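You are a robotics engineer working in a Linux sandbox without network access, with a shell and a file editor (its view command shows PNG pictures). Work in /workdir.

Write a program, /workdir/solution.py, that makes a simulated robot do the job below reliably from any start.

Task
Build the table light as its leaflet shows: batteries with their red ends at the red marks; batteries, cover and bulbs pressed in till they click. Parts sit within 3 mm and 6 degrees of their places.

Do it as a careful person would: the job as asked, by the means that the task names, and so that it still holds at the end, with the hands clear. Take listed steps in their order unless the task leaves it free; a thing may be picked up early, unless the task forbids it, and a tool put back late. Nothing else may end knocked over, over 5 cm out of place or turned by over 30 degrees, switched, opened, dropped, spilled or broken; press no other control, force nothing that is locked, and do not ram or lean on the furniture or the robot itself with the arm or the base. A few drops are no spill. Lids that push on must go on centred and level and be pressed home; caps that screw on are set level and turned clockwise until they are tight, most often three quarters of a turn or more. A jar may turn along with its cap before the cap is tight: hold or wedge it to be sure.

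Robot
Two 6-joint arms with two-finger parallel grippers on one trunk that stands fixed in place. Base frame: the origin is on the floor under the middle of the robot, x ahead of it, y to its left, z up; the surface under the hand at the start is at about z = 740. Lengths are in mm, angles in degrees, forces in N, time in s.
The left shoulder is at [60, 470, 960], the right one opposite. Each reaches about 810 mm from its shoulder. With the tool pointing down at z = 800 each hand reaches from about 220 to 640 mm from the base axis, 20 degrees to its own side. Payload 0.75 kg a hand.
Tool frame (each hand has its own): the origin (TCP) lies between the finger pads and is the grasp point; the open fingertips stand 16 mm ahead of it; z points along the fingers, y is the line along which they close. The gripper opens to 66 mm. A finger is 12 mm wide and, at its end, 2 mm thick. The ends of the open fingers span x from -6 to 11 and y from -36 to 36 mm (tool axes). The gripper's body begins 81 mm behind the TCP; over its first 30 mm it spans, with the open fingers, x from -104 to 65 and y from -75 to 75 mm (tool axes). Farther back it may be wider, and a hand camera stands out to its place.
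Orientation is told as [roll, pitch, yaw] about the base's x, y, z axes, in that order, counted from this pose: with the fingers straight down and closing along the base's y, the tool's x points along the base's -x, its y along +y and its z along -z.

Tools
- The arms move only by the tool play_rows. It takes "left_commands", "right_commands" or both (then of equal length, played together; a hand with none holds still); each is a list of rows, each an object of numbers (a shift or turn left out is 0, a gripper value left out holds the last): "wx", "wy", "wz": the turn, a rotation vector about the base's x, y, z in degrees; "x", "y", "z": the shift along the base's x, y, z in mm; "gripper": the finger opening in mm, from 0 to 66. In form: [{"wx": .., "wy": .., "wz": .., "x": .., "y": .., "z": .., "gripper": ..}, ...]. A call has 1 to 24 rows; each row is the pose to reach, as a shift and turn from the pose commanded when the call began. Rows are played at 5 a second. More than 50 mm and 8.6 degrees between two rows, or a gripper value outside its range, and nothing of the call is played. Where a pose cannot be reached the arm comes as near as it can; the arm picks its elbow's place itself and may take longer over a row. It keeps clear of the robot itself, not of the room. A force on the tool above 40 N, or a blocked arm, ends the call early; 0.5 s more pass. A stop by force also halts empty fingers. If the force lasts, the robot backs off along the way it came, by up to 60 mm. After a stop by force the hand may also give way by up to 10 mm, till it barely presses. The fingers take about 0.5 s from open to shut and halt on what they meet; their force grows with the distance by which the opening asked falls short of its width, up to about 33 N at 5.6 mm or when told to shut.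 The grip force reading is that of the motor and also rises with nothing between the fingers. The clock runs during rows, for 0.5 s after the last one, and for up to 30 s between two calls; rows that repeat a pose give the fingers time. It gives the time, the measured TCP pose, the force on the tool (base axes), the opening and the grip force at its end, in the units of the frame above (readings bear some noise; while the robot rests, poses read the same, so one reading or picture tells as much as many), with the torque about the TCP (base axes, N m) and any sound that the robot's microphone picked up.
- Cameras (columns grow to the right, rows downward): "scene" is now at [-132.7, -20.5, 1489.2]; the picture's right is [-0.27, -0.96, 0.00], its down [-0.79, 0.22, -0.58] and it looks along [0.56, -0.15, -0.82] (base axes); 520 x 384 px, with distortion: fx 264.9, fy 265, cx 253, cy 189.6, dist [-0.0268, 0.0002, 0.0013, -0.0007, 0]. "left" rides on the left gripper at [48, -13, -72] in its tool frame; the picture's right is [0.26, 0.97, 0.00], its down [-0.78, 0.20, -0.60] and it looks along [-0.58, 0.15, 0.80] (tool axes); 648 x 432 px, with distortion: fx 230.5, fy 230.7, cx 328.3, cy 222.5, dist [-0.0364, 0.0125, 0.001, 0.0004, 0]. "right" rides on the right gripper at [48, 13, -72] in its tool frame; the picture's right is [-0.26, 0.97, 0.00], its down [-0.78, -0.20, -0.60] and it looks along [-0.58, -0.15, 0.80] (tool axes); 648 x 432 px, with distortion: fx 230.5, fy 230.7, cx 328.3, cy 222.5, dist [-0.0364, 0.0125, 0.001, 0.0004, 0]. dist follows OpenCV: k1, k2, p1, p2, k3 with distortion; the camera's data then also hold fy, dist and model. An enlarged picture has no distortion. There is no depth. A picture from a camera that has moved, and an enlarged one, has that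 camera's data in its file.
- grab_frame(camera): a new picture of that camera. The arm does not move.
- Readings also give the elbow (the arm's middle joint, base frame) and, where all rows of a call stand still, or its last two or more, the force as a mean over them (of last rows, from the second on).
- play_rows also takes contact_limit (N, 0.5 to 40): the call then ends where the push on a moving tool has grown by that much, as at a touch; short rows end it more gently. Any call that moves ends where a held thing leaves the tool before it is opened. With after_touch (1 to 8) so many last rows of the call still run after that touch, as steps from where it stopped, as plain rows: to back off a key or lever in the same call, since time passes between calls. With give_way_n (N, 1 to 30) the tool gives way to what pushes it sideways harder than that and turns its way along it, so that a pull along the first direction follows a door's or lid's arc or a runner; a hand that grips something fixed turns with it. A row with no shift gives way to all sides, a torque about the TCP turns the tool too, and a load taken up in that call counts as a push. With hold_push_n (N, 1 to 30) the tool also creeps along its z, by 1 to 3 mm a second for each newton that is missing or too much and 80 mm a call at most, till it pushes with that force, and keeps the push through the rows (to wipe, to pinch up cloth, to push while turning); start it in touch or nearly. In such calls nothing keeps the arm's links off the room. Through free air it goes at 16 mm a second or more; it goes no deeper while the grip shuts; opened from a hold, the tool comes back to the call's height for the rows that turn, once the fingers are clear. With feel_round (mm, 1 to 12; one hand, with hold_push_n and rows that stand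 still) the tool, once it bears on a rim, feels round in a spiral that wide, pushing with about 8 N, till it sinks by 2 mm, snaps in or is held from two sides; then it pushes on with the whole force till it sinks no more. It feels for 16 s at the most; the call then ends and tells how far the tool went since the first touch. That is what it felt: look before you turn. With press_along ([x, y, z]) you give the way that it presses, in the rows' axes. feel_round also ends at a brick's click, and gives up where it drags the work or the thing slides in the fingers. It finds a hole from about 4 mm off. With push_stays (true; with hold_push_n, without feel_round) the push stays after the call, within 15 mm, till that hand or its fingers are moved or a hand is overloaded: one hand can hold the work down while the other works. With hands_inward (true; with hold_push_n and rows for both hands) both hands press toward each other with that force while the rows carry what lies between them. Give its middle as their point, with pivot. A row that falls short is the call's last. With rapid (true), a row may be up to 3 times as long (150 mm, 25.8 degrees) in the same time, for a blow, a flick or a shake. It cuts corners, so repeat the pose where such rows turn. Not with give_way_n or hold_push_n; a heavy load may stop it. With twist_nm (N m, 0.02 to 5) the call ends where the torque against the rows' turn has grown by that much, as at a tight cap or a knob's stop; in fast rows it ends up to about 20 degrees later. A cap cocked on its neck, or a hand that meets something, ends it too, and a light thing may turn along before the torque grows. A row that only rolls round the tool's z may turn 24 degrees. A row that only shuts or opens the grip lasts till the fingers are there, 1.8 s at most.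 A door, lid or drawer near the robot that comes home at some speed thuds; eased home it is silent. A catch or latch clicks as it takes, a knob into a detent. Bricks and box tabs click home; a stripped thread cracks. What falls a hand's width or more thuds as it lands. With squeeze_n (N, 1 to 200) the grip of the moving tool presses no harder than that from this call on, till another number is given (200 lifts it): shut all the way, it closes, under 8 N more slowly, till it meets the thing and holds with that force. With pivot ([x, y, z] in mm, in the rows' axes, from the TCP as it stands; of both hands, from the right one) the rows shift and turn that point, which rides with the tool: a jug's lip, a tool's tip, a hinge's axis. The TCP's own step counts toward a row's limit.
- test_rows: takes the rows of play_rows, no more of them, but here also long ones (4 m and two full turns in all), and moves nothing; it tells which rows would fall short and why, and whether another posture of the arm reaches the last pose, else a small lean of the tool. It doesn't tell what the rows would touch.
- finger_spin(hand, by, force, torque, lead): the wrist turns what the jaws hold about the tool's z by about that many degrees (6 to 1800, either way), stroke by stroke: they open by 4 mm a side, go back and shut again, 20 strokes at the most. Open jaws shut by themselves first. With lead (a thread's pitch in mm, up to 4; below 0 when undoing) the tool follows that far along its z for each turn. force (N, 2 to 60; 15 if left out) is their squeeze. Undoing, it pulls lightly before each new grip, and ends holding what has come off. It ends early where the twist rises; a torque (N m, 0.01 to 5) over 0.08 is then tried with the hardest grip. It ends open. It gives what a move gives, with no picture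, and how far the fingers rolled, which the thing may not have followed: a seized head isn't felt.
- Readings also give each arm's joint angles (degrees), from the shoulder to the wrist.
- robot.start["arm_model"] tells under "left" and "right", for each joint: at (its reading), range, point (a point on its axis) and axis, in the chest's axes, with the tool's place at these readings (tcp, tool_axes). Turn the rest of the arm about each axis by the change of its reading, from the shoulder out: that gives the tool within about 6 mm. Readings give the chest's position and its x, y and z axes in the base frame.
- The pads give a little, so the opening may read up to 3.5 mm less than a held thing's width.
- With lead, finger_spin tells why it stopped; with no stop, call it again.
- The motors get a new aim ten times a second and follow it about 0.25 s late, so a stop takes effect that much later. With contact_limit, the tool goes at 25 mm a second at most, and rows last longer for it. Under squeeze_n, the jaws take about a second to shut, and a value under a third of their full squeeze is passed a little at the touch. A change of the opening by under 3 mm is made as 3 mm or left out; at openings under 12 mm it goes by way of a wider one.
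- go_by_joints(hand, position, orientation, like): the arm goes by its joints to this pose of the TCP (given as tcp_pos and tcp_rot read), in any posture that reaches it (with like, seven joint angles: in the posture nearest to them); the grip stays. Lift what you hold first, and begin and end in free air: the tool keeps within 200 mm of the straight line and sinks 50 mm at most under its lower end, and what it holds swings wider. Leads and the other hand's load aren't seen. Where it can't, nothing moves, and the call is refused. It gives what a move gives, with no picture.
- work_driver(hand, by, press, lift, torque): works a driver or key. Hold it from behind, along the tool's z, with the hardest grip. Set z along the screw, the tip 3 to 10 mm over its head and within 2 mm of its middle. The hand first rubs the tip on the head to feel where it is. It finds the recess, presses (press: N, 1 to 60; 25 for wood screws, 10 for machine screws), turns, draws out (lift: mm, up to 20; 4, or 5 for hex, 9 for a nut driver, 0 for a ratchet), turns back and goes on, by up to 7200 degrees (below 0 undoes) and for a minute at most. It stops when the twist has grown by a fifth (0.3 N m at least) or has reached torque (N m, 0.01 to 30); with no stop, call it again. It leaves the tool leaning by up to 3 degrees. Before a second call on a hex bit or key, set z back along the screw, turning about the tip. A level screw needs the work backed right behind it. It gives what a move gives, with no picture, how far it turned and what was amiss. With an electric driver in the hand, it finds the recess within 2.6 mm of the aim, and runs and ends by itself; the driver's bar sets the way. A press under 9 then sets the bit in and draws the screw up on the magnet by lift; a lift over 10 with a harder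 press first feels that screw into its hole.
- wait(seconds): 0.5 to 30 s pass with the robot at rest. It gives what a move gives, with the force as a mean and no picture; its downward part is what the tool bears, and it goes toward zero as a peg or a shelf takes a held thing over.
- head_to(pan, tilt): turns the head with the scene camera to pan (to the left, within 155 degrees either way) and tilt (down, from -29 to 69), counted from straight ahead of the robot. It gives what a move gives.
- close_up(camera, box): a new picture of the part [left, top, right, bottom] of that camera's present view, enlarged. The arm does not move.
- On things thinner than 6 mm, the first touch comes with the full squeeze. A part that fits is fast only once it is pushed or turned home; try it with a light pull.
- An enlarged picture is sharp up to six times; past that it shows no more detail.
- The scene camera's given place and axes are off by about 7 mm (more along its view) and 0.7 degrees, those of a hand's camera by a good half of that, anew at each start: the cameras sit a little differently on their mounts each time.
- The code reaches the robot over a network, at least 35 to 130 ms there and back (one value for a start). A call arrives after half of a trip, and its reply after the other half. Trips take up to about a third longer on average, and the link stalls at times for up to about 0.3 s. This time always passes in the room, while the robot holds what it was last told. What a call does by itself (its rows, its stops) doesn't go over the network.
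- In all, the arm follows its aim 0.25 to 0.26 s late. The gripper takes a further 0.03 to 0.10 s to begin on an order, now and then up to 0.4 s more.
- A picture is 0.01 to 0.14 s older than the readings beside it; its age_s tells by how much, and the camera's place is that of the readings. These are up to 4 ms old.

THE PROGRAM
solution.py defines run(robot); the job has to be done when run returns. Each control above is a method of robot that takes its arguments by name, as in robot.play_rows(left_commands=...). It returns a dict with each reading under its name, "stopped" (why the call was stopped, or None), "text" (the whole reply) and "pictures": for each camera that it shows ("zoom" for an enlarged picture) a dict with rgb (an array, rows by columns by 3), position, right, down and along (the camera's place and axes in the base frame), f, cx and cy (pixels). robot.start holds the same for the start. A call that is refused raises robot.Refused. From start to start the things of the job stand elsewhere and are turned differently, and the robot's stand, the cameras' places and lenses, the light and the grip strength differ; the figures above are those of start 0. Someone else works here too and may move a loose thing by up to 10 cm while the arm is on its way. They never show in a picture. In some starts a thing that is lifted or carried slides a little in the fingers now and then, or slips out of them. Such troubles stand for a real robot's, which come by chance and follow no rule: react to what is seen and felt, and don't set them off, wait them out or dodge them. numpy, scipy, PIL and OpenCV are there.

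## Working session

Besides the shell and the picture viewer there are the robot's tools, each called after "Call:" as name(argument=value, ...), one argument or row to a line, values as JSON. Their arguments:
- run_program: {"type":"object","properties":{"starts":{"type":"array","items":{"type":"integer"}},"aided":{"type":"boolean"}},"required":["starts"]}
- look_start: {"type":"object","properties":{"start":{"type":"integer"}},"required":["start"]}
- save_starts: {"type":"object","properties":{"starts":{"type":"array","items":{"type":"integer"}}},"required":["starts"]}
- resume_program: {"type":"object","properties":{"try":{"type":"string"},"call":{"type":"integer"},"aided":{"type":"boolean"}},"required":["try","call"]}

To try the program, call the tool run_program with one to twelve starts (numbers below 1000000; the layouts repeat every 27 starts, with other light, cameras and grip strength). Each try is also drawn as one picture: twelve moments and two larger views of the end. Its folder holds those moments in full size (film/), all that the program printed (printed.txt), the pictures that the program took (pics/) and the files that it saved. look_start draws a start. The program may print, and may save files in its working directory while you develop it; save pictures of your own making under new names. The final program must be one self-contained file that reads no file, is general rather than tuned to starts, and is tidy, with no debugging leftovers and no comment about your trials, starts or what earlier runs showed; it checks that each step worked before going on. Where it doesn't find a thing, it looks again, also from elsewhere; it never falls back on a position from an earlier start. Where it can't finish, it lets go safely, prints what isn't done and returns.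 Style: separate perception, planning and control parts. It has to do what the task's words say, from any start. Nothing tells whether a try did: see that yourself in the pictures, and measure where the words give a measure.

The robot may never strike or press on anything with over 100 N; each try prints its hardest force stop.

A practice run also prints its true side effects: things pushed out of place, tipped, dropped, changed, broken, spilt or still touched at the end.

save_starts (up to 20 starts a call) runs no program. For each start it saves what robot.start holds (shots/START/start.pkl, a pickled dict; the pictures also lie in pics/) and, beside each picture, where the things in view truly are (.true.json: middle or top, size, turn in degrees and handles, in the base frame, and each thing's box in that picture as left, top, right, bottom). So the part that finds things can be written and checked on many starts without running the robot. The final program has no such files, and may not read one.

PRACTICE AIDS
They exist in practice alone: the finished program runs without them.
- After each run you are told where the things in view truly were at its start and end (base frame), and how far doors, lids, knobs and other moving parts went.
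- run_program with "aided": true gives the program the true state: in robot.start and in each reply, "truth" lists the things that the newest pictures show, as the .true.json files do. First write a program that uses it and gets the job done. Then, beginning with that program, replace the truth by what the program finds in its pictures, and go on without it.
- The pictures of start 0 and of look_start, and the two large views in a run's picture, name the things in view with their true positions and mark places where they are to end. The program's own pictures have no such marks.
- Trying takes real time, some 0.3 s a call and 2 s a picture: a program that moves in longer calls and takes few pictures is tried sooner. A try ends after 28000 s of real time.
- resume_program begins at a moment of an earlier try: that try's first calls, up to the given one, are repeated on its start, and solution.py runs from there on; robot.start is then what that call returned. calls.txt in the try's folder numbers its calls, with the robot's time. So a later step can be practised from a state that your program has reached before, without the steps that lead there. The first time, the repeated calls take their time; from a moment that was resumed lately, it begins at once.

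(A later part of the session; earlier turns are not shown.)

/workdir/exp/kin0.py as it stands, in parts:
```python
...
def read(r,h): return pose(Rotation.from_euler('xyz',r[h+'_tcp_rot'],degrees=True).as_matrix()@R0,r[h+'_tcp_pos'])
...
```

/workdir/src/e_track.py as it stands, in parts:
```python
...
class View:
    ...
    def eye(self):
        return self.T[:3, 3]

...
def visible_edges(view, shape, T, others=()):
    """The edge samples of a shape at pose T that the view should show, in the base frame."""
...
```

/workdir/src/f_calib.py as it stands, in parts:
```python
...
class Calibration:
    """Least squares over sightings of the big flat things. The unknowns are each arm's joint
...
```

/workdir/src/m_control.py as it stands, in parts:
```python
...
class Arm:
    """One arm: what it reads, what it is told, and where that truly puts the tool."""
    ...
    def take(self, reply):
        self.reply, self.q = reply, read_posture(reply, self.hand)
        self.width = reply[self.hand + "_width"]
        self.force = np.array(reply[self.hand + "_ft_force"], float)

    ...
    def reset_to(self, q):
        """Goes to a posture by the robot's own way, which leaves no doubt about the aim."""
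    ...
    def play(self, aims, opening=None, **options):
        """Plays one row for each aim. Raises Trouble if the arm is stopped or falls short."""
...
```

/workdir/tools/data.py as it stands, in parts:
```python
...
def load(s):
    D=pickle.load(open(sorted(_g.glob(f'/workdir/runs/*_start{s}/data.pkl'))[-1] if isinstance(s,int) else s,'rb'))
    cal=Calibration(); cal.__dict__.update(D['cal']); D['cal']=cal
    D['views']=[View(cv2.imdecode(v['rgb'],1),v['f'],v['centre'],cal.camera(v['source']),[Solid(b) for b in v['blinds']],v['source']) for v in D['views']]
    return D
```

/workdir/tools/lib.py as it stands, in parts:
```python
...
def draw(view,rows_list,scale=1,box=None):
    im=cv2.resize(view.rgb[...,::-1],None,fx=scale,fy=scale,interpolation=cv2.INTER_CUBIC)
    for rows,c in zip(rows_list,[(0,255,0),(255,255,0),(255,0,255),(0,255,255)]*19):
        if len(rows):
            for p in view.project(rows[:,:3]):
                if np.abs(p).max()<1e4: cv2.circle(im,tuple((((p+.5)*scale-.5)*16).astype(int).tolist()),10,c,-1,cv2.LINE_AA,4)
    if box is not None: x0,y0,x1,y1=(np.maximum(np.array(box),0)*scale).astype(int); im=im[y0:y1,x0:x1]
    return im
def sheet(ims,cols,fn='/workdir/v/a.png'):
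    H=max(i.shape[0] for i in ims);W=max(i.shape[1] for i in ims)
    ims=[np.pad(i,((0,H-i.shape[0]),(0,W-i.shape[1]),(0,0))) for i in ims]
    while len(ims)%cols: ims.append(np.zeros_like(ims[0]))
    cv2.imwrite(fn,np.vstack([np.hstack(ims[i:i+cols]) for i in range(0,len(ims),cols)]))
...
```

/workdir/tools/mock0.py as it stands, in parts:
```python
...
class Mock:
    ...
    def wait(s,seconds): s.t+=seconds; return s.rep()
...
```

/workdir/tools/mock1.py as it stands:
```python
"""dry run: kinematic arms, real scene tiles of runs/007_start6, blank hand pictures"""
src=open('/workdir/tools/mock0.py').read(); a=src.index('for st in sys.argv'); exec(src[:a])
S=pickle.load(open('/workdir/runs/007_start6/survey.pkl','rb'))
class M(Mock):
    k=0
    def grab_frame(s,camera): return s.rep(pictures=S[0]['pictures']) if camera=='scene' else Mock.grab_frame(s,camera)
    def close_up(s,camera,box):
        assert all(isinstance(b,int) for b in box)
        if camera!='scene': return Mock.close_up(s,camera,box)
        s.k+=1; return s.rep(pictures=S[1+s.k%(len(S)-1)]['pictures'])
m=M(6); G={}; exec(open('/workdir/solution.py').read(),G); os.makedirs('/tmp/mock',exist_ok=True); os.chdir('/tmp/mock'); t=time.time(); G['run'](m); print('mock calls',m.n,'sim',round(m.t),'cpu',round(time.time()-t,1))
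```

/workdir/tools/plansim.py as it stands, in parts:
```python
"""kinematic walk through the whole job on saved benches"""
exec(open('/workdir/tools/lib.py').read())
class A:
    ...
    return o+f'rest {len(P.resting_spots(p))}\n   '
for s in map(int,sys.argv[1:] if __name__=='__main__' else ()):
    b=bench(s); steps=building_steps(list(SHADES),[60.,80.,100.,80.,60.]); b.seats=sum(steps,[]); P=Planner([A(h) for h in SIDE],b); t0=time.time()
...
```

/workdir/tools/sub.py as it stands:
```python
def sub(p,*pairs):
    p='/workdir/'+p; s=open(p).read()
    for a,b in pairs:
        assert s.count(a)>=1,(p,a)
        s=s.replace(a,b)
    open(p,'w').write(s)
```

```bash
                self.crew.park(bench.obstacles())
                self.eyes.aim_head(pan, tilt)
                overview = self.eyes.overview()
            fit = track(base, [overview], riders, spread(6, 6, 1, 0.3, 0.3, 4))
            if fit.share < 0.7:
                fit = max(fit, find_base(overview, base.shape)[1] or fit, key=lambda fit: fit.share)
            note('base', overview, [Thing('base', base.shape, fit.T)], share=fit.share, place=flat_place(fit.T))  #D
            if fit.share > 0.5:
                return bench.move_base(flat_pose(*overview.at_height(overview.project(fit.T[:3, 3]), TABLE_Z)[:2],
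                                                 flat_place(fit.T)[2]))
            overview = None
        raise Trouble("the base cannot be found")
''')
sub('src/g_eyes.py',('HEAD_TILT = 52.0\n',''),('''    def aim_head(self):
        self.robot.head_to(pan=0, tilt=HEAD_TILT)''','''    def aim_head(self, pan, tilt):
        self.robot.head_to(pan=pan, tilt=tilt)'''))
open('src/o_build.py','w').write('''

# ======================================================================================
# Control, part 3: picking parts up and putting them in place
# ======================================================================================

PADS = np.array([PAD_X, 0.0, 10.0])
PICK_WEIGHTS = np.array([1.1, 1.1, 1.1, 0.4, 0.4, 0.4])
TOUCH = 4.0
CLICK_PUSHES = (12.0, 20.0, 28.0)


class Lost(Trouble):
    """A part is not where it should be."""

    def __init__(self, part, why):
        super().__init__(f"{part.name}: {why}")
        self.part = part


class Carry:
    """One part in one hand, from its pick to its release."""

    def __init__(self, crew, planner, move):
        self.crew, self.planner, self.bench, self.move = crew, planner, planner.bench, move
        self.part, self.arm, self.hold = move.part, move.arm, None

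    def inspect(self):
        """Measures the part from close by and suits the move to that; gives the tool's pose for the grip."""
        for _ in range(3):
            move, part = self.move, self.part
            self.arm = arm = move.arm
            self.crew.travel(arm, self.planner.look_posture(move), self.bench.obstacles(), FULL_OPENING)
            view = self.crew.eyes.from_hand(arm, part.centre + (part.reach + 14) * directions(30))
            T0 = part.T  #D
            if not gauge_loose(part, view, self.bench):
                raise Lost(part, "not found where it was")
            self.over = self.bench.settle(part)
            self.move = self.planner.revised(move)
            note('inspect', d=twist_between(T0, part.T, part.centre), over=self.over, grip=None if self.move is None else (rotvec(TOOL_DOWN @ self.move.grip.T[:3, :3]).round(), self.move.opening, round(self.move.cost, 1)))  #D
            if self.move is None:
                raise Trouble(f"{part.name}: out of reach where it is")
            change = twist_between(move.tool, self.move.tool)
            if self.move.arm is arm and np.linalg.norm(change[3:]) < 28:
                break
        self.arm = self.move.arm
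        return shifted(self.move.tool, self.over * UP)

    def pick(self):
        tool = self.inspect()
        arm, part, grip, up = self.arm, self.part, self.move.grip, way_in(tool)
        self.crew.travel(arm, arm.posture_for(shifted(tool, HOVER * up)), self.bench.obstacles(), self.move.opening)
        for height, step in ((18, 14), (0, 6)):
            arm.glide(shifted(tool, height * up), step)
            left = arm.nudge(shifted(tool, height * up), PADS, PICK_WEIGHTS, tries=4)
        sag, miss = arm.sag, twist_between(tool, arm.tool)
        self.hold = centred(inv(arm.tool) @ shifted(part.T, self.over * UP), inv(grip.T))
        arm.set_opening(0, squeeze_n=grip.squeeze)
        note('grip', left=left, miss=miss, width=arm.width, f=arm.force, ff=arm.reply[arm.hand + '_finger_force'])  #D
        caught = grip.width - 5 < arm.width < grip.width + 3
        if not caught:
            arm.set_opening(self.move.opening)
        arm.glide(shifted(arm.tool, HOVER * up), 9, sag)
        if not caught:
            raise Trouble(f"{part.name}: the grip missed")
        self.look(first=True)

    def look(self, guide=None, target=None, first=False):
        """Measures how the part sits in the hand; with a guide, gives the target as the guide shows it."""
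        arm, part, bench = self.arm, self.part, self.bench
        part.T = arm.tool @ self.hold
        if arm.width < self.move.grip.width - 6:
            arm.load = None
            raise Lost(part, "it slipped out of the fingers")
        points = part.centre + (part.reach + 6) * directions(30)
        if guide:
            points = np.vstack([points, target[:3, 3] + part.shape_top(guide) + 30 * directions(20)])
        view = self.crew.eyes.from_hand(arm, points, 0.55 if guide in (bench.base, bench.tray) else 0.3)
        fit = gauge_held(part, view, arm.tool, bench.sight_blockers(but=part))
        note('held', view, [Thing(part.name, part.shape, fit.T)], share=fit.share, n=fit.count, d=twist_between(self.hold, inv(arm.tool) @ fit.T, PADS), w=arm.width)  #D
        if fit.share > 0.45:
            self.hold = inv(arm.tool) @ fit.T
        part.T = arm.tool @ self.hold
        arm.load = apply(self.hold, part.corners)
        if guide:
            seen = gauge_guide(guide, view, bench.sight_blockers(but=guide))
            note('guide', view, [Thing(guide.name, guide.shape, seen.T), part], bench.sight_blockers(but=guide), share=seen.share, n=seen.count, d=twist_between(guide.T, seen.T, target[:3, 3]))  #D
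            if seen.share < 0.45 or seen.count < 20:
                raise Lost(guide, "not found where it was")
            return like(part.shape, seen.T @ inv(guide.T) @ target, part.T)

    def put(self):
        arm, part, spot, grip = self.arm, self.part, self.move.spot, self.move.grip
        held = [Grip(inv(self.hold), grip.width, grip.squeeze, 0.0)]
        reach = next((reach for reach in (self.planner.puts(arm, part, spot, held, leeway) for leeway in (0, 2, 4))
                      if np.isfinite(reach.costs[0])), None)
        if reach is None:
            raise Trouble(f"{part.name}: it sits so in the fingers that it cannot be put in place")
        things = self.bench.obstacles(but=part)
        self.crew.travel(arm, arm.posture_for(shifted(reach.tools[0], spot.hover * UP)), things)
        if spot.guide:
            self.insert(spot)
        else:
            self.lay_down(spot)

    def line_up(self, target, height, tries=6):
        """Brings the part to so many mm over the target."""
        arm, part = self.arm, self.part
        tool = shifted(target, height * UP) @ inv(self.hold)
        upright = abs(target[2, 2]) > 0.9 and isinstance(part.shape, Turned)
        lead = apply(self.hold, np.zeros(3) if upright else part.middle)
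        turn = 0.7 if upright else max(0.8, part.reach / 35)
        if np.linalg.norm(apply(tool, lead) - apply(arm.tool, lead)) > 6:
            arm.glide(tool)
        return arm.nudge(tool, lead, np.array([2.2, 2.2, 0.7, turn, turn, 0.1 if upright else turn]), tries)

    def insert(self, spot):
        arm, part = self.arm, self.part
        clicks = spot.seat is not None and spot.seat.clicks
        target = self.look(spot.guide, spot.T)
        for attempt in range(3):
            self.line_up(target, spot.clear + 3.5, tries=3)
            target = self.look(spot.guide, spot.T)
            left = self.line_up(target, spot.clear + 3.5)
            if spot.clear > spot.entry:
                left = self.line_up(target, spot.entry + 3)
            sag, heard = arm.sag, arm.clicks
            note('lined', left=left, miss=twist_between(target, arm.tool @ self.hold), f=arm.force, lag=arm.aim - arm.q)  #D
            arm.glide(target @ inv(self.hold), 4)
            touch, lead = arm.aim, apply(self.hold, part.middle)
            note('touch', miss=twist_between(target, arm.tool @ self.hold), f=arm.force, click=arm.clicks - heard)  #D
            for newtons in (TOUCH, *CLICK_PUSHES * clicks):
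                arm.press(touch, lead, newtons)
                high = (arm.tool @ self.hold)[2, 3] - target[2, 3]
                note('press', N=newtons, miss=twist_between(target, arm.tool @ self.hold), f=arm.force, click=arm.clicks - heard, w=arm.width, text=arm.reply['text'] if arm.clicks > heard else '')  #D
                if arm.clicks > heard or high > spot.entry - 1.5:
                    break
            arm.relax(sag)
            target = self.look(spot.guide, spot.T)
            off = twist_between(target, part.T)
            note('seated', off=off, f=arm.force)  #D
            if off[2] < 2 and (arm.clicks > heard or not clicks):
                break
            arm.glide(shifted(arm.tool, (spot.clear + 3.5 - off[2]) * UP), 6, sag)
        else:
            raise Trouble(f"{part.name}: it does not go in")
        self.let_go(sag, spot.hover)
        part.T = like(part.shape, spot.T, part.T)
        if spot.seat:
            self.bench.seat(part, spot.seat)

    def lay_down(self, spot):
        arm, part = self.arm, self.part
        self.look()
        target = like(part.shape, spot.T, part.T)
        self.line_up(target, 6, tries=2)
        sag = arm.sag
        arm.glide(shifted(target, -1.5 * UP) @ inv(self.hold), 3)
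        arm.relax(sag)
        part.T = arm.tool @ self.hold
        self.bench.settle(part)
        self.let_go(sag, spot.hover)

    def let_go(self, sag, height):
        arm = self.arm
        arm.set_opening(self.move.grip.width + 2 * RELEASE_GAP, squeeze_n=FULL_SQUEEZE)
        arm.load = None
        arm.glide(shifted(arm.tool, height * way_in(arm.tool)), 8, sag)
        note('released', self.crew.eyes.from_hand(arm, self.part.centre + 45 * directions(30)), [self.part])  #D


def centred(hold, planned):
    """A part's pose in the tool frame once the pads have drawn it to their middle and squared it."""
    error = twist_between(planned, hold, PADS)
    return twist_pose(error * [1, 0, 1, 0.3, 1, 0.3], PADS) @ planned


class Builder:
    """Works through the leaflet's steps."""

    def __init__(self, robot):
        self.crew = Crew(robot)
        self.scout = Scout(self.crew)
        self.steps = self.planner = None

    def prepare(self):
        self.steps = self.scout.survey()
        self.planner = Planner(self.crew.arms, self.scout.bench)

    def place_base(self):
        """Draws the base to where the arms can work on it."""
        crew, bench = self.crew, self.scout.bench
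        for _ in range(3):
            plan = self.planner.best_drag(least_gain=4.0)
            if plan is None:
                break
            arm, grip, path = plan
            tool, things = path[0] @ grip.T, bench.obstacles()
            crew.travel(arm, arm.posture_for(shifted(tool, HOVER * UP)), things, FULL_OPENING)
            view = crew.eyes.from_hand(arm, apply(bench.base.T, bench.base.corners), 0.55)
            seen = gauge_guide(bench.base, view, bench.parts)
            note('dragfrom', view, [Thing('base', BASE, seen.T)], share=seen.share, d=twist_between(bench.base.T, seen.T), to=flat_place(path[-1]))  #D
            if seen.share < 0.6:
                self.scout.find_base()
                continue
            tool = seen.T @ grip.T
            arm.glide(shifted(tool, 15 * UP), opening=grip.width + 10)
            arm.nudge(shifted(tool, 15 * UP), PADS, PICK_WEIGHTS)
            arm.glide(tool, 6)
            sag = arm.sag
            arm.set_opening(0, squeeze_n=grip.squeeze)
            note('grip', width=arm.width)  #D
            if abs(arm.width - grip.width) < 4:
                arm.follow(list(arm.posture_for(path[1::2] @ grip.T)) + [arm.posture_for(path[-1] @ grip.T)], speed=18)
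                arm.relax(arm.sag * 0 + (LAG_UP + LAG_DOWN) / 2)
                bench.move_base(arm.tool @ inv(grip.T))
            arm.set_opening(grip.width + 10)
            arm.glide(shifted(arm.tool, HOVER * UP))
            self.scout.find_base()

    def build(self):
        for step in self.steps:
            for _ in range(4 * len(step) + 4):
                seats = [seat for seat in step if seat.part is None]
                if not seats:
                    break
                checkpoint(self)  #D
                try:
                    self.work_on(seats)
                except Lost as lost:
                    print(lost)
                    if any(arm.load is not None for arm in self.crew.arms): raise  #D
                    self.scout.seek(lost.part)

    def work_on(self, seats):
        planner = self.planner
        move = planner.next_move(seats) or planner.next_move(seats, leeway=2.5)
        if move is None:
            parts = [part for part in planner.bench.loose if any(part.shape is seat.shape for seat in seats)]
            move = next(filter(None, map(planner.clearing_move, planner.in_the_way(parts))), None)
        if move is None:
            raise Trouble("no way is found to go on")
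        note('MOVE', part=move.part.name, at=move.part.centre.round(), arm=move.arm.hand, cost=move.cost, to=move.spot.T[:3, 3].round(), seat=bool(move.spot.seat))  #D
        carry = Carry(self.crew, planner, move)
        carry.pick()
        carry.put()


def run(robot):
    builder = Builder(robot)
    builder.prepare()
    checkpoint(builder)  #D
    builder.place_base()
    builder.build()
    builder.crew.park(builder.scout.bench.obstacles())
''')
sub('src/o_build.py',('target[:3, 3] + part.shape_top(guide) + 30 * directions(20)','target[:3, 3] + 32 * directions(20)'))
open('exp/dog.py','w').write('''

import os,pickle,io,time as _time
os.makedirs('dbg',exist_ok=True); _N=dict(n=0,calls=0,t=0.)
np.set_printoptions(precision=2,suppress=True,linewidth=250)
def _fmt(v):
    if isinstance(v,np.ndarray): return '['+' '.join(f'{x:.1f}'.replace('.0','') if abs(x)>20 else f'{x:.1f}' for x in v.ravel())+']'
    return f'{v:.2f}' if isinstance(v,(float,np.floating)) else str(v)
def _pack(o):
    f=io.BytesIO(); names={id(v):k for k,v in globals().items() if isinstance(v,(type,Thing,Blocks,Turned)) and getattr(v,'__module__',__name__)==Thing.__module__}
    names.update({id(v):f'STEMS[{k}]' for k,v in STEMS.items()}); names.update({id(v):f'SHADES["{k}"]' for k,v in SHADES.items()})
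    class P(pickle.Pickler):
        def persistent_id(s,x):
            if isinstance(x,_Rec): return '_N["robot"]'
            return names.get(id(x))
        def reducer_override(s,x):
            if type(x) is View: return View,(x.rgb,x.f,x.centre,x.T,x.blinds,x.source)
            return NotImplemented
    P(f).dump(o); return f.getvalue()
def _unpack(fn):
    class U(pickle.Unpickler):
        def persistent_load(s,k): return eval(k,globals())
    return U(open(fn,'rb')).load()
def note(tag,view=None,things=(),others=(),**d):
    _N['n']+=1; n=_N['n']
    if tag[0]=='~':
        with open('dbg/data.pkl','ab') as f: pickle.dump((n,tag,d),f)
        return
    with open('log.txt','a') as f: print(f"{n} c{_N['calls']} {_N['t']:.0f}s {tag} "+' '.join(f'{k}={_fmt(v)}' for k,v in d.items() if not isinstance(v,str) or v),file=f)
    if view is not None: open(f'dbg/{n:04d}_{tag}.pkl','wb').write(_pack(dict(view=view,things=list(things),others=list(others),d=d)))
def checkpoint(b): open(f"dbg/state_{_N['calls']}.pkl",'wb').write(_pack(b))
class _Rec:
    def __init__(s,r): s._r=r; s.start=r.start; s.Refused=r.Refused
    def __getattr__(s,k):
        f=getattr(s._r,k)
        def g(**a):
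            r=f(**a); _N['calls']+=1; _N['t']=r.get('time',_N['t'])
            if k!='close_up':
                with open('dbg/calls.pkl','ab') as h: pickle.dump((_N['calls'],k,a,{x:y for x,y in r.items() if x not in('pictures','truth')}),h)
            if r.get('stopped'): note('STOP',why=r['stopped'],text=r['text'])
            return r
        return g
_run=run
def run(robot):
    import signal,threading,sys
    def boom(*a): raise TimeoutError('watchdog')
    try: signal.signal(signal.SIGALRM,boom); signal.alarm(LIMIT)
    except Exception as e: print('no alarm',e)
    def die(): print('watchdog kill'); sys.stdout.flush(); os._exit(3)
    t=threading.Timer(LIMIT+30,die); t.daemon=True; t.start(); _N['robot']=robot=_Rec(robot)
    try:
        if RESUME:
            b=_unpack(RESUME); _N['calls']=int(RESUME.split('_')[-1][:-4]); resume(b)
        else: _run(robot)
    finally: t.cancel(); signal.alarm(0)
def resume(b):
    if not any(s.part for s in b.scout.bench.seats): b.place_base()
    b.build(); b.crew.park(b.scout.bench.obstacles())
''')
open('tools/build.sh','w').write('''#!/bin/sh
# build.sh [LIMIT seconds] [state file to resume from] [extra file]: sources + practice harness -> solution.py
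cd /workdir; (cat src/*.py; echo "LIMIT=${1:-2400}; RESUME='$2'"; cat exp/dog.py $3) > solution.py; python3 -m py_compile solution.py
''')
sub('tools/lib.py',("np.set_printoptions","note=lambda *a,**k:None\nnp.set_printoptions"))
E
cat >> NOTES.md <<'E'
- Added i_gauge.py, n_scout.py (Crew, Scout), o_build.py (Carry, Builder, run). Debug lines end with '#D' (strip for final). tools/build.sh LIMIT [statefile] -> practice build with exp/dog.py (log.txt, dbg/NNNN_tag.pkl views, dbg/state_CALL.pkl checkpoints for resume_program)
E
tools/build.sh 900 && python3 -m pyflakes solution.py 2>/dev/null | head; timeout 500 python3 tools/mock1.py 2>&1 | tail -8; cat /tmp/mock/log.txt | cut -c1-200 | tail -30
```

```text
                                                                                                                                             ~~~~~~~~^^^
  File "<string>", line 2726, in run
  File "<string>", line 2667, in run
  File "<string>", line 2603, in prepare
  File "<string>", line 2221, in survey
  File "<string>", line 2094, in reset_to
  File "<string>", line 2711, in g
FileNotFoundError: [Errno 2] No such file or directory: 'dbg/calls.pkl'cat: /tmp/mock/log.txt: No such file or directory
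```

```bash
cd /workdir && python3 - <<'E'
exec(open('tools/sub.py').read())
sub('exp/dog.py',("os.makedirs('dbg',exist_ok=True); _N=","_N="),("    import signal,threading,sys\n","    import signal,threading,sys; os.makedirs('dbg',exist_ok=True)\n"))
E
tools/build.sh 900; rm -rf /tmp/mock; timeout 500 python3 tools/mock1.py 2>&1 | tail -8; cat /tmp/mock/log.txt | cut -c1-200 | tail -30
```

```text
  File "/workdir/tools/mock1.py", line 11, in <module>
    m=M(6); G={}; exec(open('/workdir/solution.py').read(),G); os.makedirs('/tmp/mock',exist_ok=True); os.chdir('/tmp/mock'); t=time.time(); G['run'](m); print('mock calls',m.n,'sim',round(m.t),'cpu',round(time.time()-t,1))
                                                                                                                                             ~~~~~~~~^^^
  File "<string>", line 2726, in run
  File "<string>", line 2667, in run
  File "<string>", line 2603, in prepare
  File "<string>", line 2232, in survey
Trouble: the base, the mats or the leaflet cannot be made out
1 c13 6s wide 
2 c24 6s wide 
3 c35 6s wide 
```

Call:
run_program(
  starts=[8],
)

```text
start 8: the program crashed; ended at 154 s after 91 calls; force stops 0; side effects: light cell1 is still touched; picture: runs/014_start8/film.png
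truly, at the start (base frame, mm): table light base middle [356.0, 19.0, 761.0], turned -162.0 degrees; short stem middle [247.0, 172.0, 770.0], turned -43.0 degrees; red shade middle [224.0, -147.0, 764.0], turned -179.0 degrees; medium stem middle [432.0, 217.0, 765.0], turned -106.0 degrees; yellow shade middle [530.0, -211.0, 768.0], turned 111.0 degrees; tall stem middle [245.0, 407.0, 798.0], turned -180.0 degrees; green shade middle [404.0, -300.0, 768.0], turned 44.0 degrees; medium stem middle [221.0, 244.0, 780.0], turned 131.0 degrees; purple shade middle [474.0, -284.0, 768.0], turned -79.0 degrees; short stem middle [506.0, 298.0, 778.0], turned 163.0 degrees; blue shade middle [482.0, -117.0, 768.0], turned 89.0 degrees; push-in bulb middle [397.0, 431.0, 755.0], turned -102.0 degrees; push-in bulb middle [307.0, 171.0, 747.0], turned 174.0 degrees; push-in bulb middle [399.0, 318.0, 755.0], turned -131.0 degrees; push-in bulb middle [533.0, 345.0, 755.0], turned -5.0 degrees; battery middle [599.0, 331.0, 747.0], turned 108.0 degrees
truly, at the end (base frame, mm): table light base middle [354.0, 21.0, 770.0], turned -162.0 degrees; short stem middle [247.0, 172.0, 770.0], turned -43.0 degrees; red shade middle [224.0, -147.0, 764.0], turned -179.0 degrees; medium stem middle [433.0, 216.0, 766.0], turned -106.0 degrees; yellow shade middle [530.0, -211.0, 768.0], turned 111.0 degrees; tall stem middle [246.0, 407.0, 798.0], turned -180.0 degrees; green shade middle [404.0, -300.0, 768.0], turned 44.0 degrees; medium stem middle [221.0, 244.0, 780.0], turned 131.0 degrees; purple shade middle [474.0, -284.0, 768.0], turned -79.0 degrees; short stem middle [507.0, 298.0, 778.0], turned 163.0 degrees; blue shade middle [482.0, -117.0, 768.0], turned 89.0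 degrees; push-in bulb middle [398.0, 430.0, 755.0], turned -106.0 degrees; push-in bulb middle [307.0, 171.0, 747.0], turned 174.0 degrees; push-in bulb middle [404.0, 320.0, 755.0], turned 10.0 degrees; push-in bulb middle [538.0, 343.0, 755.0], turned -22.0 degrees; battery middle [599.0, 331.0, 747.0], turned 108.0 degrees
base: not found where it was
Traceback (most recent call last):
  File "solution.py", line 2726, in run
    else: _run(robot)
          ~~~~^^^^^^^
  File "solution.py", line 2670, in run
    builder.build()
    ~~~~~~~~~~~~~^^
  File "solution.py", line 2645, in build
    self.work_on(seats)
    ~~~~~~~~~~~~^^^^^^^
  File "solution.py", line 2662, in work_on
    carry.put()
    ~~~~~~~~~^^
  File "solution.py", line 2518, in put
    self.insert(spot)
    ~~~~~~~~~~~^^^^^^
  File "solution.py", line 2539, in insert
    target = self.look(spot.guide, spot.T)
  File "solution.py", line 2505, in look
    raise Lost(guide, "not found where it was")
<run_path>.Lost: base: not found where it was
```

```bash
cd /workdir; cat runs/014_start8/log.txt | cut -c1-330; cat > tools/show.py <<'E'
"""show.py RUN n1 n2 ...: overlays of noted views -> v/a.png"""
exec(open('/workdir/tools/lib.py').read())
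def unpack(fn):
    class U(pickle.Unpickler):
        def persistent_load(s,k): return None if k.startswith('_N') else eval(k,globals())
    return U(open(fn,'rb')).load()
def rundir(r): return _g.glob(f'/workdir/runs/{r}*')[0]
def noted(r,n): return unpack(_g.glob(f'{rundir(r)}/dbg/{int(n):04d}_*.pkl')[0])
if __name__=='__main__':
    ims=[]; r=sys.argv[1]; W=int(os.environ.get('W',500))
    for n in sys.argv[2:]:
        if '_' in n: r=n; continue
        D=noted(r,n); v=D['view']; v.rgb=np.clip((v.rgb/255.)**.75*265,0,255).astype(np.uint8)
        im=draw(v,[] if os.environ.get('RAW') else [visible_edges(v,t.shape,t.T,[o for o in D['others'] if o.name!=t.name or t.name=='stem' and np.linalg.norm(o.centre-t.centre)>15]) for t in D['things']],W/v.size[0]); cv2.putText(im,n,(3,14),0,.5,(0,0,255),1); ims.append(im)
    sheet(ims,min(len(ims),max(1,1500//W)))
E
```

```text
1 c13 7s wide 
2 c14 7s leaflet reading=(('red', 'yellow', 'green', 'purple', 'blue'), [60.0, 80.0, 100.0, 80.0, 60.0])
3 c16 13s tour hand=left q=[48 3.0 84 -20.0 93 -97] ok=[True, True, False]
4 c17 13s fingers share=1.00 n=182 off=[-2.0 1.3 9.0 -0.1 0.1 0.0]
5 c19 16s tour hand=left q=[24 52 42 45 103 51] ok=[True, False, False]
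6 c21 18s tour hand=left q=[-8.0 22 76 32 88 59] ok=[True, False, False]
7 c23 21s tour hand=left q=[36 -21 117 2.0 85 10.0] ok=[True, False, False]
8 c25 22s tour hand=left q=[76 23 86 -27 68 59] ok=[True, False, False]
9 c27 25s tour hand=left q=[8.0 18.0 72 17.0 102 55] ok=[True, False, False]
10 c30 29s tour hand=right q=[27 25 50 10.0 108 77] ok=[True, False, False]
11 c31 29s fingers share=0.57 n=169 off=[0.2 -0.6 -12.9 0.2 -0.3 0.0]
12 c33 33s tour hand=right q=[25 61 26 45 104 -88] ok=[True, True, False]
13 c35 35s tour hand=right q=[43 -1.0 106 -23 53 -139] ok=[True, True, False]
14 c36 35s fingers share=0.84 n=182 off=[-4.8 1.4 -3.0 0.2 -0.3 -0.3]
15 c38 37s tour hand=right q=[89 -24 128 -29 76 -97] ok=[True, True, False]
16 c40 39s tour hand=right q=[64 11.0 103 -12.0 40 -120] ok=[True, True, False]
17 c42 41s tour hand=right q=[70 -17.0 124 -35 63 -133] ok=[True, True, False]
18 c42 41s search missing={} doubtful=[('stem', array([224., 243., 780.]), np.float64(0.6)), ('stem', array([251., 407., 798.]), np.float64(0.57)), ('red shade', array([ 223., -147.,  764.]), np.float64(0.52)), ('bulb', array([309., 170., 747.]), np.float64(0.6))]
19 c45 65s tour hand=left q=[22 -10.0 122 24 78 -10.0] ok=[True, False]
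20 c47 66s tour hand=left q=[9.0 2.0 117 6.0 85 -17.0] ok=[True, False]
21 c50 70s tour hand=right q=[38 2.0 109 25 71 77] ok=[False, False]
22 c50 70s search missing={} doubtful=[('stem', array([224., 244., 780.]), np.float64(0.62)), ('stem', array([251., 407., 798.]), np.float64(0.55)), ('red shade', array([ 223., -148.,  764.]), np.float64(0.49)), ('bulb', array([309., 170., 747.]), np.float64(0.63))]
23 c53 95s tour hand=left q=[28 12.0 101 24 75 -6.0] ok=[True, False]
24 c53 95s search missing={} doubtful=[('stem', array([224., 243., 780.]), np.float64(0.63)), ('stem', array([251., 407., 798.]), np.float64(0.56)), ('red shade', array([ 223., -148.,  764.]), np.float64(0.49))]
25 c53 95s MOVE part=battery at=[572 224 755] arm=left cost=0.63 to=[346 42 780] seat=True
26 c55 116s loose share=0.95 n=120 like=0.84
27 c55 116s inspect d=[-1.8 0.5 -0.0 -1.3 -0.3 -0.1] over=-3.96 grip=(array([ 0., 90.,  0.]), np.float64(26.2), np.float64(0.6))
36 c67 129s grip left=1.46 miss=[0.4 0.3 1.2 -0.6 0.7 0.0] width=12.70 f=[-8.2 3.6 5.0] ff=32.70
37 c69 131s held share=0.89 n=83 d=[-0.6 -0.0 -2.1 0.8 0.0 -0.1] w=12.70
38 c71 134s held share=0.89 n=83 d=[0.1 0.0 0.0 0.2 0.3 -0.4] w=12.70
39 c71 134s guide share=0.78 n=160 d=[-0.8 -0.2 0.3 -0.1 0.1 -0.1]
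41 c74 137s held share=0.90 n=83 d=[0.1 -0.0 -0.2 0.2 -0.0 0.1] w=12.70
42 c74 137s guide share=0.79 n=159 d=[-0.2 -0.1 0.8 0.3 -0.6 -0.4]
47 c78 141s lined left=0.43 miss=[0.1 -0.1 12.3 -0.3 0.4 -0.0] f=[5.1 -7.5 -2.5] lag=[0.2 -2.1 -0.1 -0.1 -0.2 -0.3]
48 c79 142s touch miss=[0.3 0.7 4.1 -0.0 -0.1 0.0] f=[-1.9 3.0 4.2] click=0
49 c80 144s press N=4.00 miss=[0.2 0.9 0.8 0.1 -0.1 -0.1] f=[-0.7 1.4 5.9] click=0 w=12.70
50 c81 145s press N=12.00 miss=[0.4 1.0 -1.9 0.1 -0.1 0.0] f=[-0.1 1.1 12.5] click=0 w=12.70
51 c82 146s press N=20.00 miss=[0.4 1.0 -2.0 0.2 -0.1 0.0] f=[0.6 0.4 20.6] click=0 w=12.70
52 c83 148s press N=28.00 miss=[0.5 1.1 -2.1 0.2 -0.1 0.0] f=[-1.0 4.0 27.2] click=0 w=12.70
53 c85 149s held share=0.90 n=59 d=[-0.5 -0.1 0.5 0.1 0.8 0.9] w=12.70
54 c85 149s guide share=0.75 n=153 d=[-1.4 0.2 0.3 -0.4 -0.1 -0.1]
55 c85 149s seated off=[1.8 0.3 -2.1 -0.0 0.1 -1.2] f=[0.2 -0.4 -2.0]
59 c91 154s held share=0.81 n=83 d=[0.0 0.0 -0.0 0.0 0.4 0.1] w=12.70
60 c91 154s guide share=0.41 n=166 d=[-0.0 2.2 0.3 0.2 -0.1 0.2]
```

```bash
cd /workdir && python3 tools/show.py 014 26 37 39 42 54 60 11 14 2
```

```text
(no output)
```

View /workdir/v/a.png

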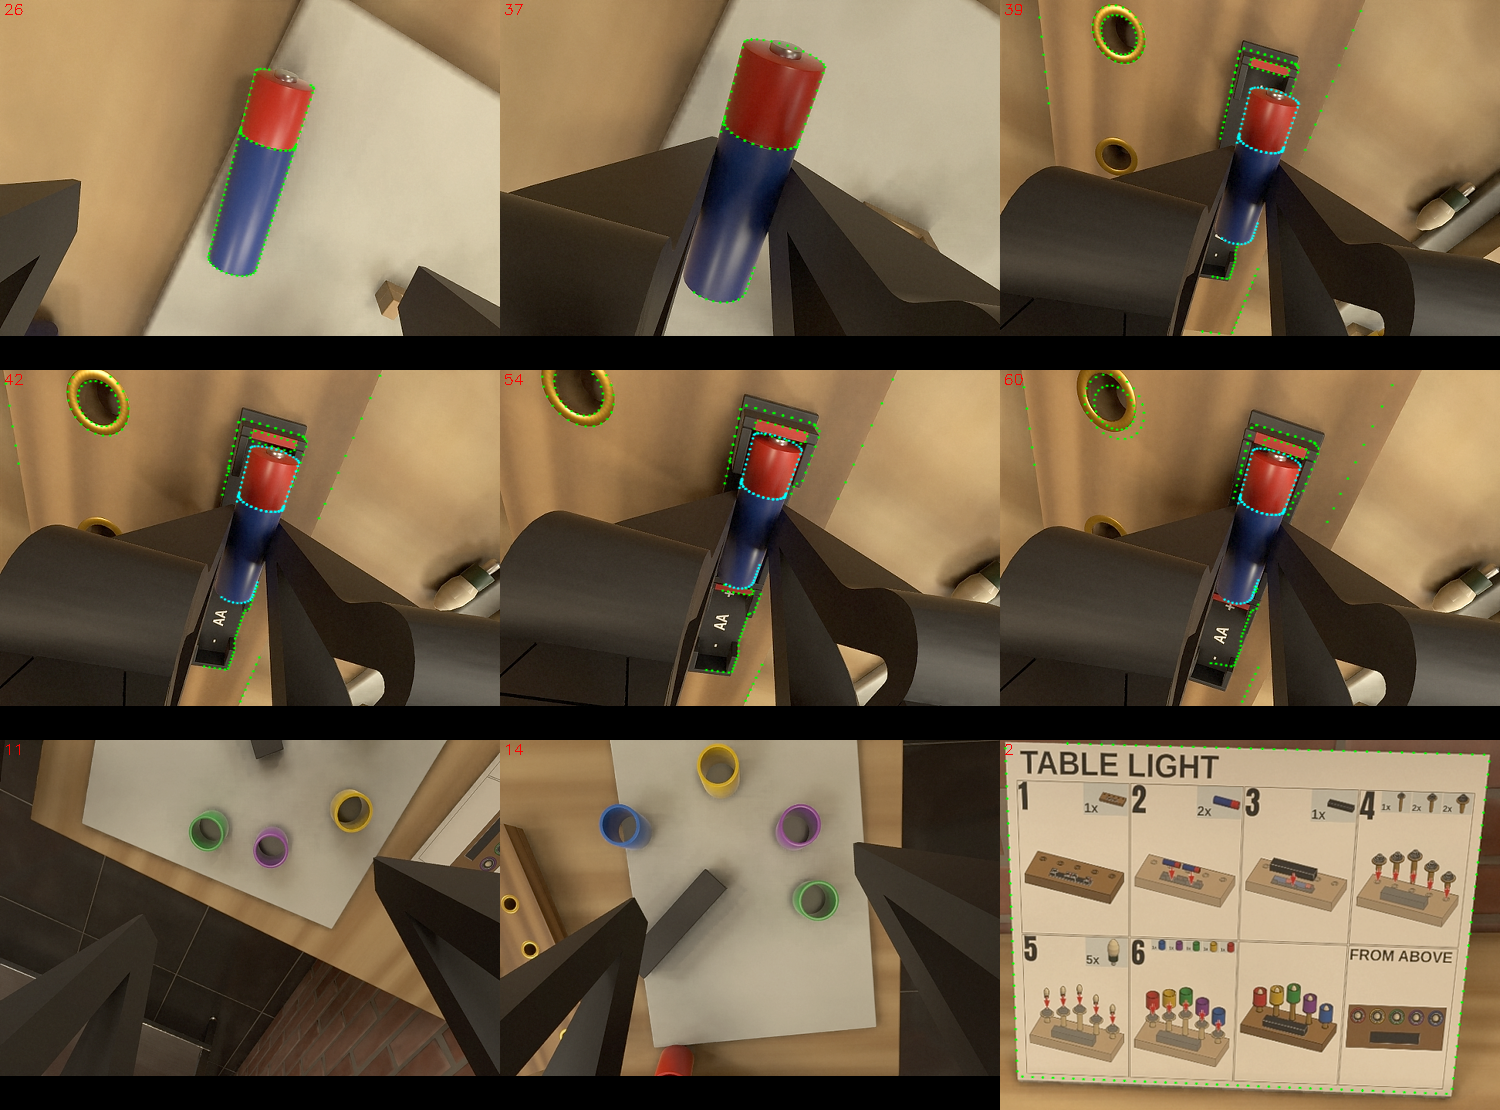

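```bash
cd /workdir && cat >> tools/show.py <<'E'
def stream(fn):
    with open(fn,'rb') as f:
        while True:
            try: yield pickle.load(f)
            except EOFError: return
E
cat > /tmp/e.py <<'E'
__name__='x'
exec(open('/workdir/tools/show.py').read())
C={n:(k,a,r) for n,k,a,r in stream(rundir('014')+'/dbg/calls.pkl')}
print(C[81][2]['text']); print(list(C[81][2]))
keys=set(C[81][2])
for n,(k,a,r) in C.items():
    if set(r)-keys and n>50: print(n,{x:r[x] for x in set(r)-keys})
for n,t,d in stream(rundir('014')+'/dbg/data.pkl'): print(n,d['miss'].round(1),'step',d['step'],'sl',d['slack'].round(1),'dq',d['dq'])
E
python3 /tmp/e.py | cut -c1-220; sed -n 75,92p runs/014_start8/calls.txt
```

```text
time: 145.0
left_tcp_pos: [325.6, 43.2, 790.5]
left_tcp_rot: [2.3, 1.6, 16.0]
left_ft_force: [-0.1, 1.1, 12.5]
left_wrist_torque: [-0.03, 0.07, -0.03]
left_width: 12.7
left_finger_force: 33.3
left_joint angles: [57.7, 43.6, 0.0, 75.6, 1.0, 63.4, 73.1]
left_elbow: [192.8, 259.1, 1136.0]
right_tcp_pos: [199.7, -642.1, 1086.3]
right_tcp_rot: [-0.3, -0.6, -50.0]
right_ft_force: [0.2, -0.1, 0.1]
right_wrist_torque: [0.0, 0.0, -0.02]
right_width: 66.0
right_finger_force: 0.0
right_joint angles: [-50.7, -26.2, 0.0, 110.4, -0.2, 95.2, -0.7]
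right_elbow: [10.1, -408.9, 1255.0]
left joints allow a turn about the tool's z of: [240.0, -100.0]
chest position: [-0.1, 0.1, 960.0]
chest axes: [[1.0, 0.0, 0.0001], [0.0, 1.0, 0.0], [-0.0001, 0.0, 1.0]]
head pan, tilt: [-0.1, 52.0]
heard: snap
['stopped', 'text', 'time', 'left_tcp_pos', 'left_tcp_rot', 'left_ft_force', 'left_wrist_torque', 'left_width', 'left_finger_force', 'left_joint angles', 'left_elbow', 'right_tcp_pos', 'right_tcp_rot', 'right_ft_force', 
51 {"right joints allow a turn about the tool's z of": [170.0, -170.0]}
67 {'right_mean force': [0.25, -0.39, 0.23], 'left_mean force': [-7.54, 2.81, 5.18]}
28 [-1.3 -2.2 -4.9 -0.3  0.4  0. ] step [ 0.26  0.    0.98  0.   -1.38  0.17] sl [ 0.5  1.   1.  -1.  -1.  -1. ] dq [ 0.44  0.22  0.63 -0.   -1.12  0.31]
29 [ 0.7  1.7  0.4 -0.2  0.7  0.1] step [ 0.    0.    0.   -0.51  0.    0.19] sl [ 1.  1.  1. -1. -1.  1.] dq [ 0.    0.    0.21 -0.36 -0.31  0.02]
30 [ 0.2  0.6  1.5 -0.4  0.9  0.2] step [ 0.    0.   -0.3  -0.16  0.47  0.2 ] sl [ 1.  1.  1. -1. -1.  1.] dq [ 0.02  0.03 -0.1  -0.11  0.36 -0.02]
31 [ 0.9  0.   1.3 -0.6  0.7  0.3] step [ 0.    0.   -0.26 -0.1   0.17  0.24] sl [ 1.  1. -1. -1.  1.  1.] dq [-0.01  0.01 -0.16 -0.28  0.1   0.48]
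32 [-4.1  1.3 -5.4  0.4  0.7 -0.1] step [ 0.    0.53  0.    0.17  0.65 -0.12] sl [-1.  1. -1.  1. -1. -1.] dq [-0.17  0.42 -0.02  0.58  0.73 -0.19]
33 [-0.3 -0.2 -1.3  0.4 -0.6 -0.3] step [ 0.    0.12  0.    0.08  0.   -0.17] sl [-1.  1. -1.  1.  1. -1.] dq [-0.01  0.02 -0.01  0.02  0.   -0.41]
34 [-0.3 -0.2 -1.2  0.4 -0.6  0.1] step [0.   0.11 0.   0.07 0.   0.  ] sl [-1.  1. -1.  1.  1. -1.] dq [ 0.    0.01 -0.03 -0.01  0.   -0.07]
35 [-0.4 -0.2 -1.2  0.4 -0.6  0.2] step [0.   0.11 0.   0.09 0.   0.1 ] sl [-1.  1. -1.  1.  1. -1.] dq [-0.09  0.01 -0.03  0.29  0.07 -0.02]
40 [-0.3  0.7 -2.8  0.3  0.1 -0.1] step [0.   0.28 0.   0.   0.   0.  ] sl [ 1.  1.  1. -1. -1. -1.] dq [-0.    0.09  0.46  0.02 -0.58 -0.05]
43 [ 0.7  0.3  0.1  0.2 -0.7 -0.3] step [ 0.    0.    0.   -0.24  0.   -0.09] sl [ 1.  1.  1. -1. -1. -1.] dq [-0.02  0.17  0.04 -0.37  0.47 -0.34]
44 [ 0.8 -2.6  1.8 -0.6 -0.8  0.2] step [ 0.07  0.    0.    0.   -0.71  0.26] sl [ 1.  1.  1. -1. -1. -1.] dq [ 0.01  0.14  0.    0.04 -0.8   0.4 ]
45 [-0.2 -0.3  3.2  0.  -0.5 -0.2] step [ 0.04 -0.46  0.2   0.    0.    0.  ] sl [ 1.  1.  1. -1. -1.  1.] dq [ 0.01 -0.35  0.08 -0.07  0.02 -0.04]
46 [-0.6  0.1  0.4  0.2 -0.3 -0.1] step [ 0.05  0.    0.    0.    0.   -0.14] sl [ 1. -1.  1. -1. -1.  1.] dq [-0.01 -0.1   0.11  0.15 -0.03 -0.18]
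56 [-0.5  0.4 -1.4  0.2  0.2  0.1] step [0.   0.   0.   0.   0.17 0.11] sl [ 1.  -1.  -0.8 -1.   0.3  1. ] dq [ 0.04 -0.06 -0.05  0.05 -0.04  0.19]
57 [-0.4  1.3 -2.2  0.3  0.2 -0.1] step [ 0.    0.25  0.   -0.1   0.15  0.  ] sl [ 1.  -1.  -0.8 -1.   1.   1. ] dq [-0.01 -0.05  0.04 -0.12  0.35 -0.02]
58 [-0.1 -0.2 -2.5 -0.   0.1 -0. ] step [ 0.    0.28  0.    0.   -0.25  0.  ] sl [ 1.   1.  -0.8 -1.   1.   1. ] dq [ 0.05  0.45 -0.55 -0.04 -0.17  0.46]
75 138.0 s play_rows
76 138.9 s play_rows
77 139.9 s play_rows
78 140.9 s play_rows
79 142.3 s play_rows
80 143.6 s play_rows
81 145.0 s play_rows
82 146.4 s play_rows
83 147.8 s play_rows
84 148.9 s play_rows
85 149.0 s close_up
86 150.5 s play_rows
87 151.3 s play_rows
88 152.3 s play_rows
89 153.3 s play_rows
90 154.3 s play_rows
91 154.4 s close_up
```

```bash
cd /workdir && cat > exp/tiny.py <<'E'
def _run(robot):
    c=Calibration(); a=Arm(robot,'left',c); L=[]; a.reset_to(np.array([57.,40,72,10,65,60]))
    def go(tag,d,n=2):
        a.play([a.aim+d]*n); L.append((tag,a.aim.copy(),a.q.copy(),np.delete(a.reply['left_joint angles'],2),a.force))
    for k in range(4): go('zero',0)
    for j in (0,1,2,4):
        e=np.eye(6)[j]; go('pre',1.5*e)
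        for k in range(6): go(f'up{j}',.12*e)
        go('zero',0)
        for k in range(9): go(f'dn{j}',-.2*e)
    for k in range(3):
        go('big',(-1)**k*np.array([2,3,2,2,-3,2.]),1)
        a.take(robot.wait(seconds=.5)); L.append(('wait',a.aim.copy(),a.q.copy(),np.delete(a.reply['left_joint angles'],2),a.force)); go('zero',0,1); go('zero',0,5)
    pickle.dump(L,open('L.pkl','wb'))
E
tools/build.sh 300 "" exp/tiny.py
```

```text
(no output)
```

Call:
run_program(
  starts=[8],
  aided=true,
)

```text
start 8: the program ran to its end; ended at 84 s after 85 calls; force stops 0; side effects: none; picture: runs/015_start8/film.png
truly, at the start (base frame, mm): table light base middle [356.0, 19.0, 761.0], turned -162.0 degrees; short stem middle [247.0, 172.0, 770.0], turned -43.0 degrees; red shade middle [224.0, -147.0, 764.0], turned -179.0 degrees; medium stem middle [432.0, 217.0, 765.0], turned -106.0 degrees; yellow shade middle [530.0, -211.0, 768.0], turned 111.0 degrees; tall stem middle [245.0, 407.0, 798.0], turned -180.0 degrees; green shade middle [404.0, -300.0, 768.0], turned 44.0 degrees; medium stem middle [221.0, 244.0, 780.0], turned 131.0 degrees; purple shade middle [474.0, -284.0, 768.0], turned -79.0 degrees; short stem middle [506.0, 298.0, 778.0], turned 163.0 degrees; blue shade middle [482.0, -117.0, 768.0], turned 89.0 degrees; push-in bulb middle [397.0, 431.0, 755.0], turned -102.0 degrees; push-in bulb middle [307.0, 171.0, 747.0], turned 174.0 degrees; push-in bulb middle [399.0, 318.0, 755.0], turned -131.0 degrees; push-in bulb middle [533.0, 345.0, 755.0], turned -5.0 degrees; battery middle [599.0, 331.0, 747.0], turned 108.0 degrees
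truly, at the end (base frame, mm): table light base middle [356.0, 19.0, 761.0], turned -162.0 degrees; short stem middle [247.0, 172.0, 770.0], turned -43.0 degrees; red shade middle [224.0, -147.0, 764.0], turned -179.0 degrees; medium stem middle [432.0, 217.0, 765.0], turned -106.0 degrees; yellow shade middle [530.0, -211.0, 768.0], turned 111.0 degrees; tall stem middle [245.0, 407.0, 798.0], turned -180.0 degrees; green shade middle [404.0, -300.0, 768.0], turned 44.0 degrees; medium stem middle [221.0, 244.0, 780.0], turned 131.0 degrees; purple shade middle [474.0, -284.0, 768.0], turned -79.0 degrees; short stem middle [506.0, 298.0, 778.0], turned 163.0 degrees; blue shade middle [482.0, -117.0, 768.0], turned 89.0 degrees; push-in bulb middle [397.0, 431.0, 755.0], turned -102.0 degrees; push-in bulb middle [307.0, 171.0, 747.0], turned 174.0 degrees; push-in bulb middle [399.0, 318.0, 755.0], turned -131.0 degrees; push-in bulb middle [533.0, 345.0, 755.0], turned -5.0 degrees; battery middle [599.0, 331.0, 747.0], turned 108.0 degrees
```

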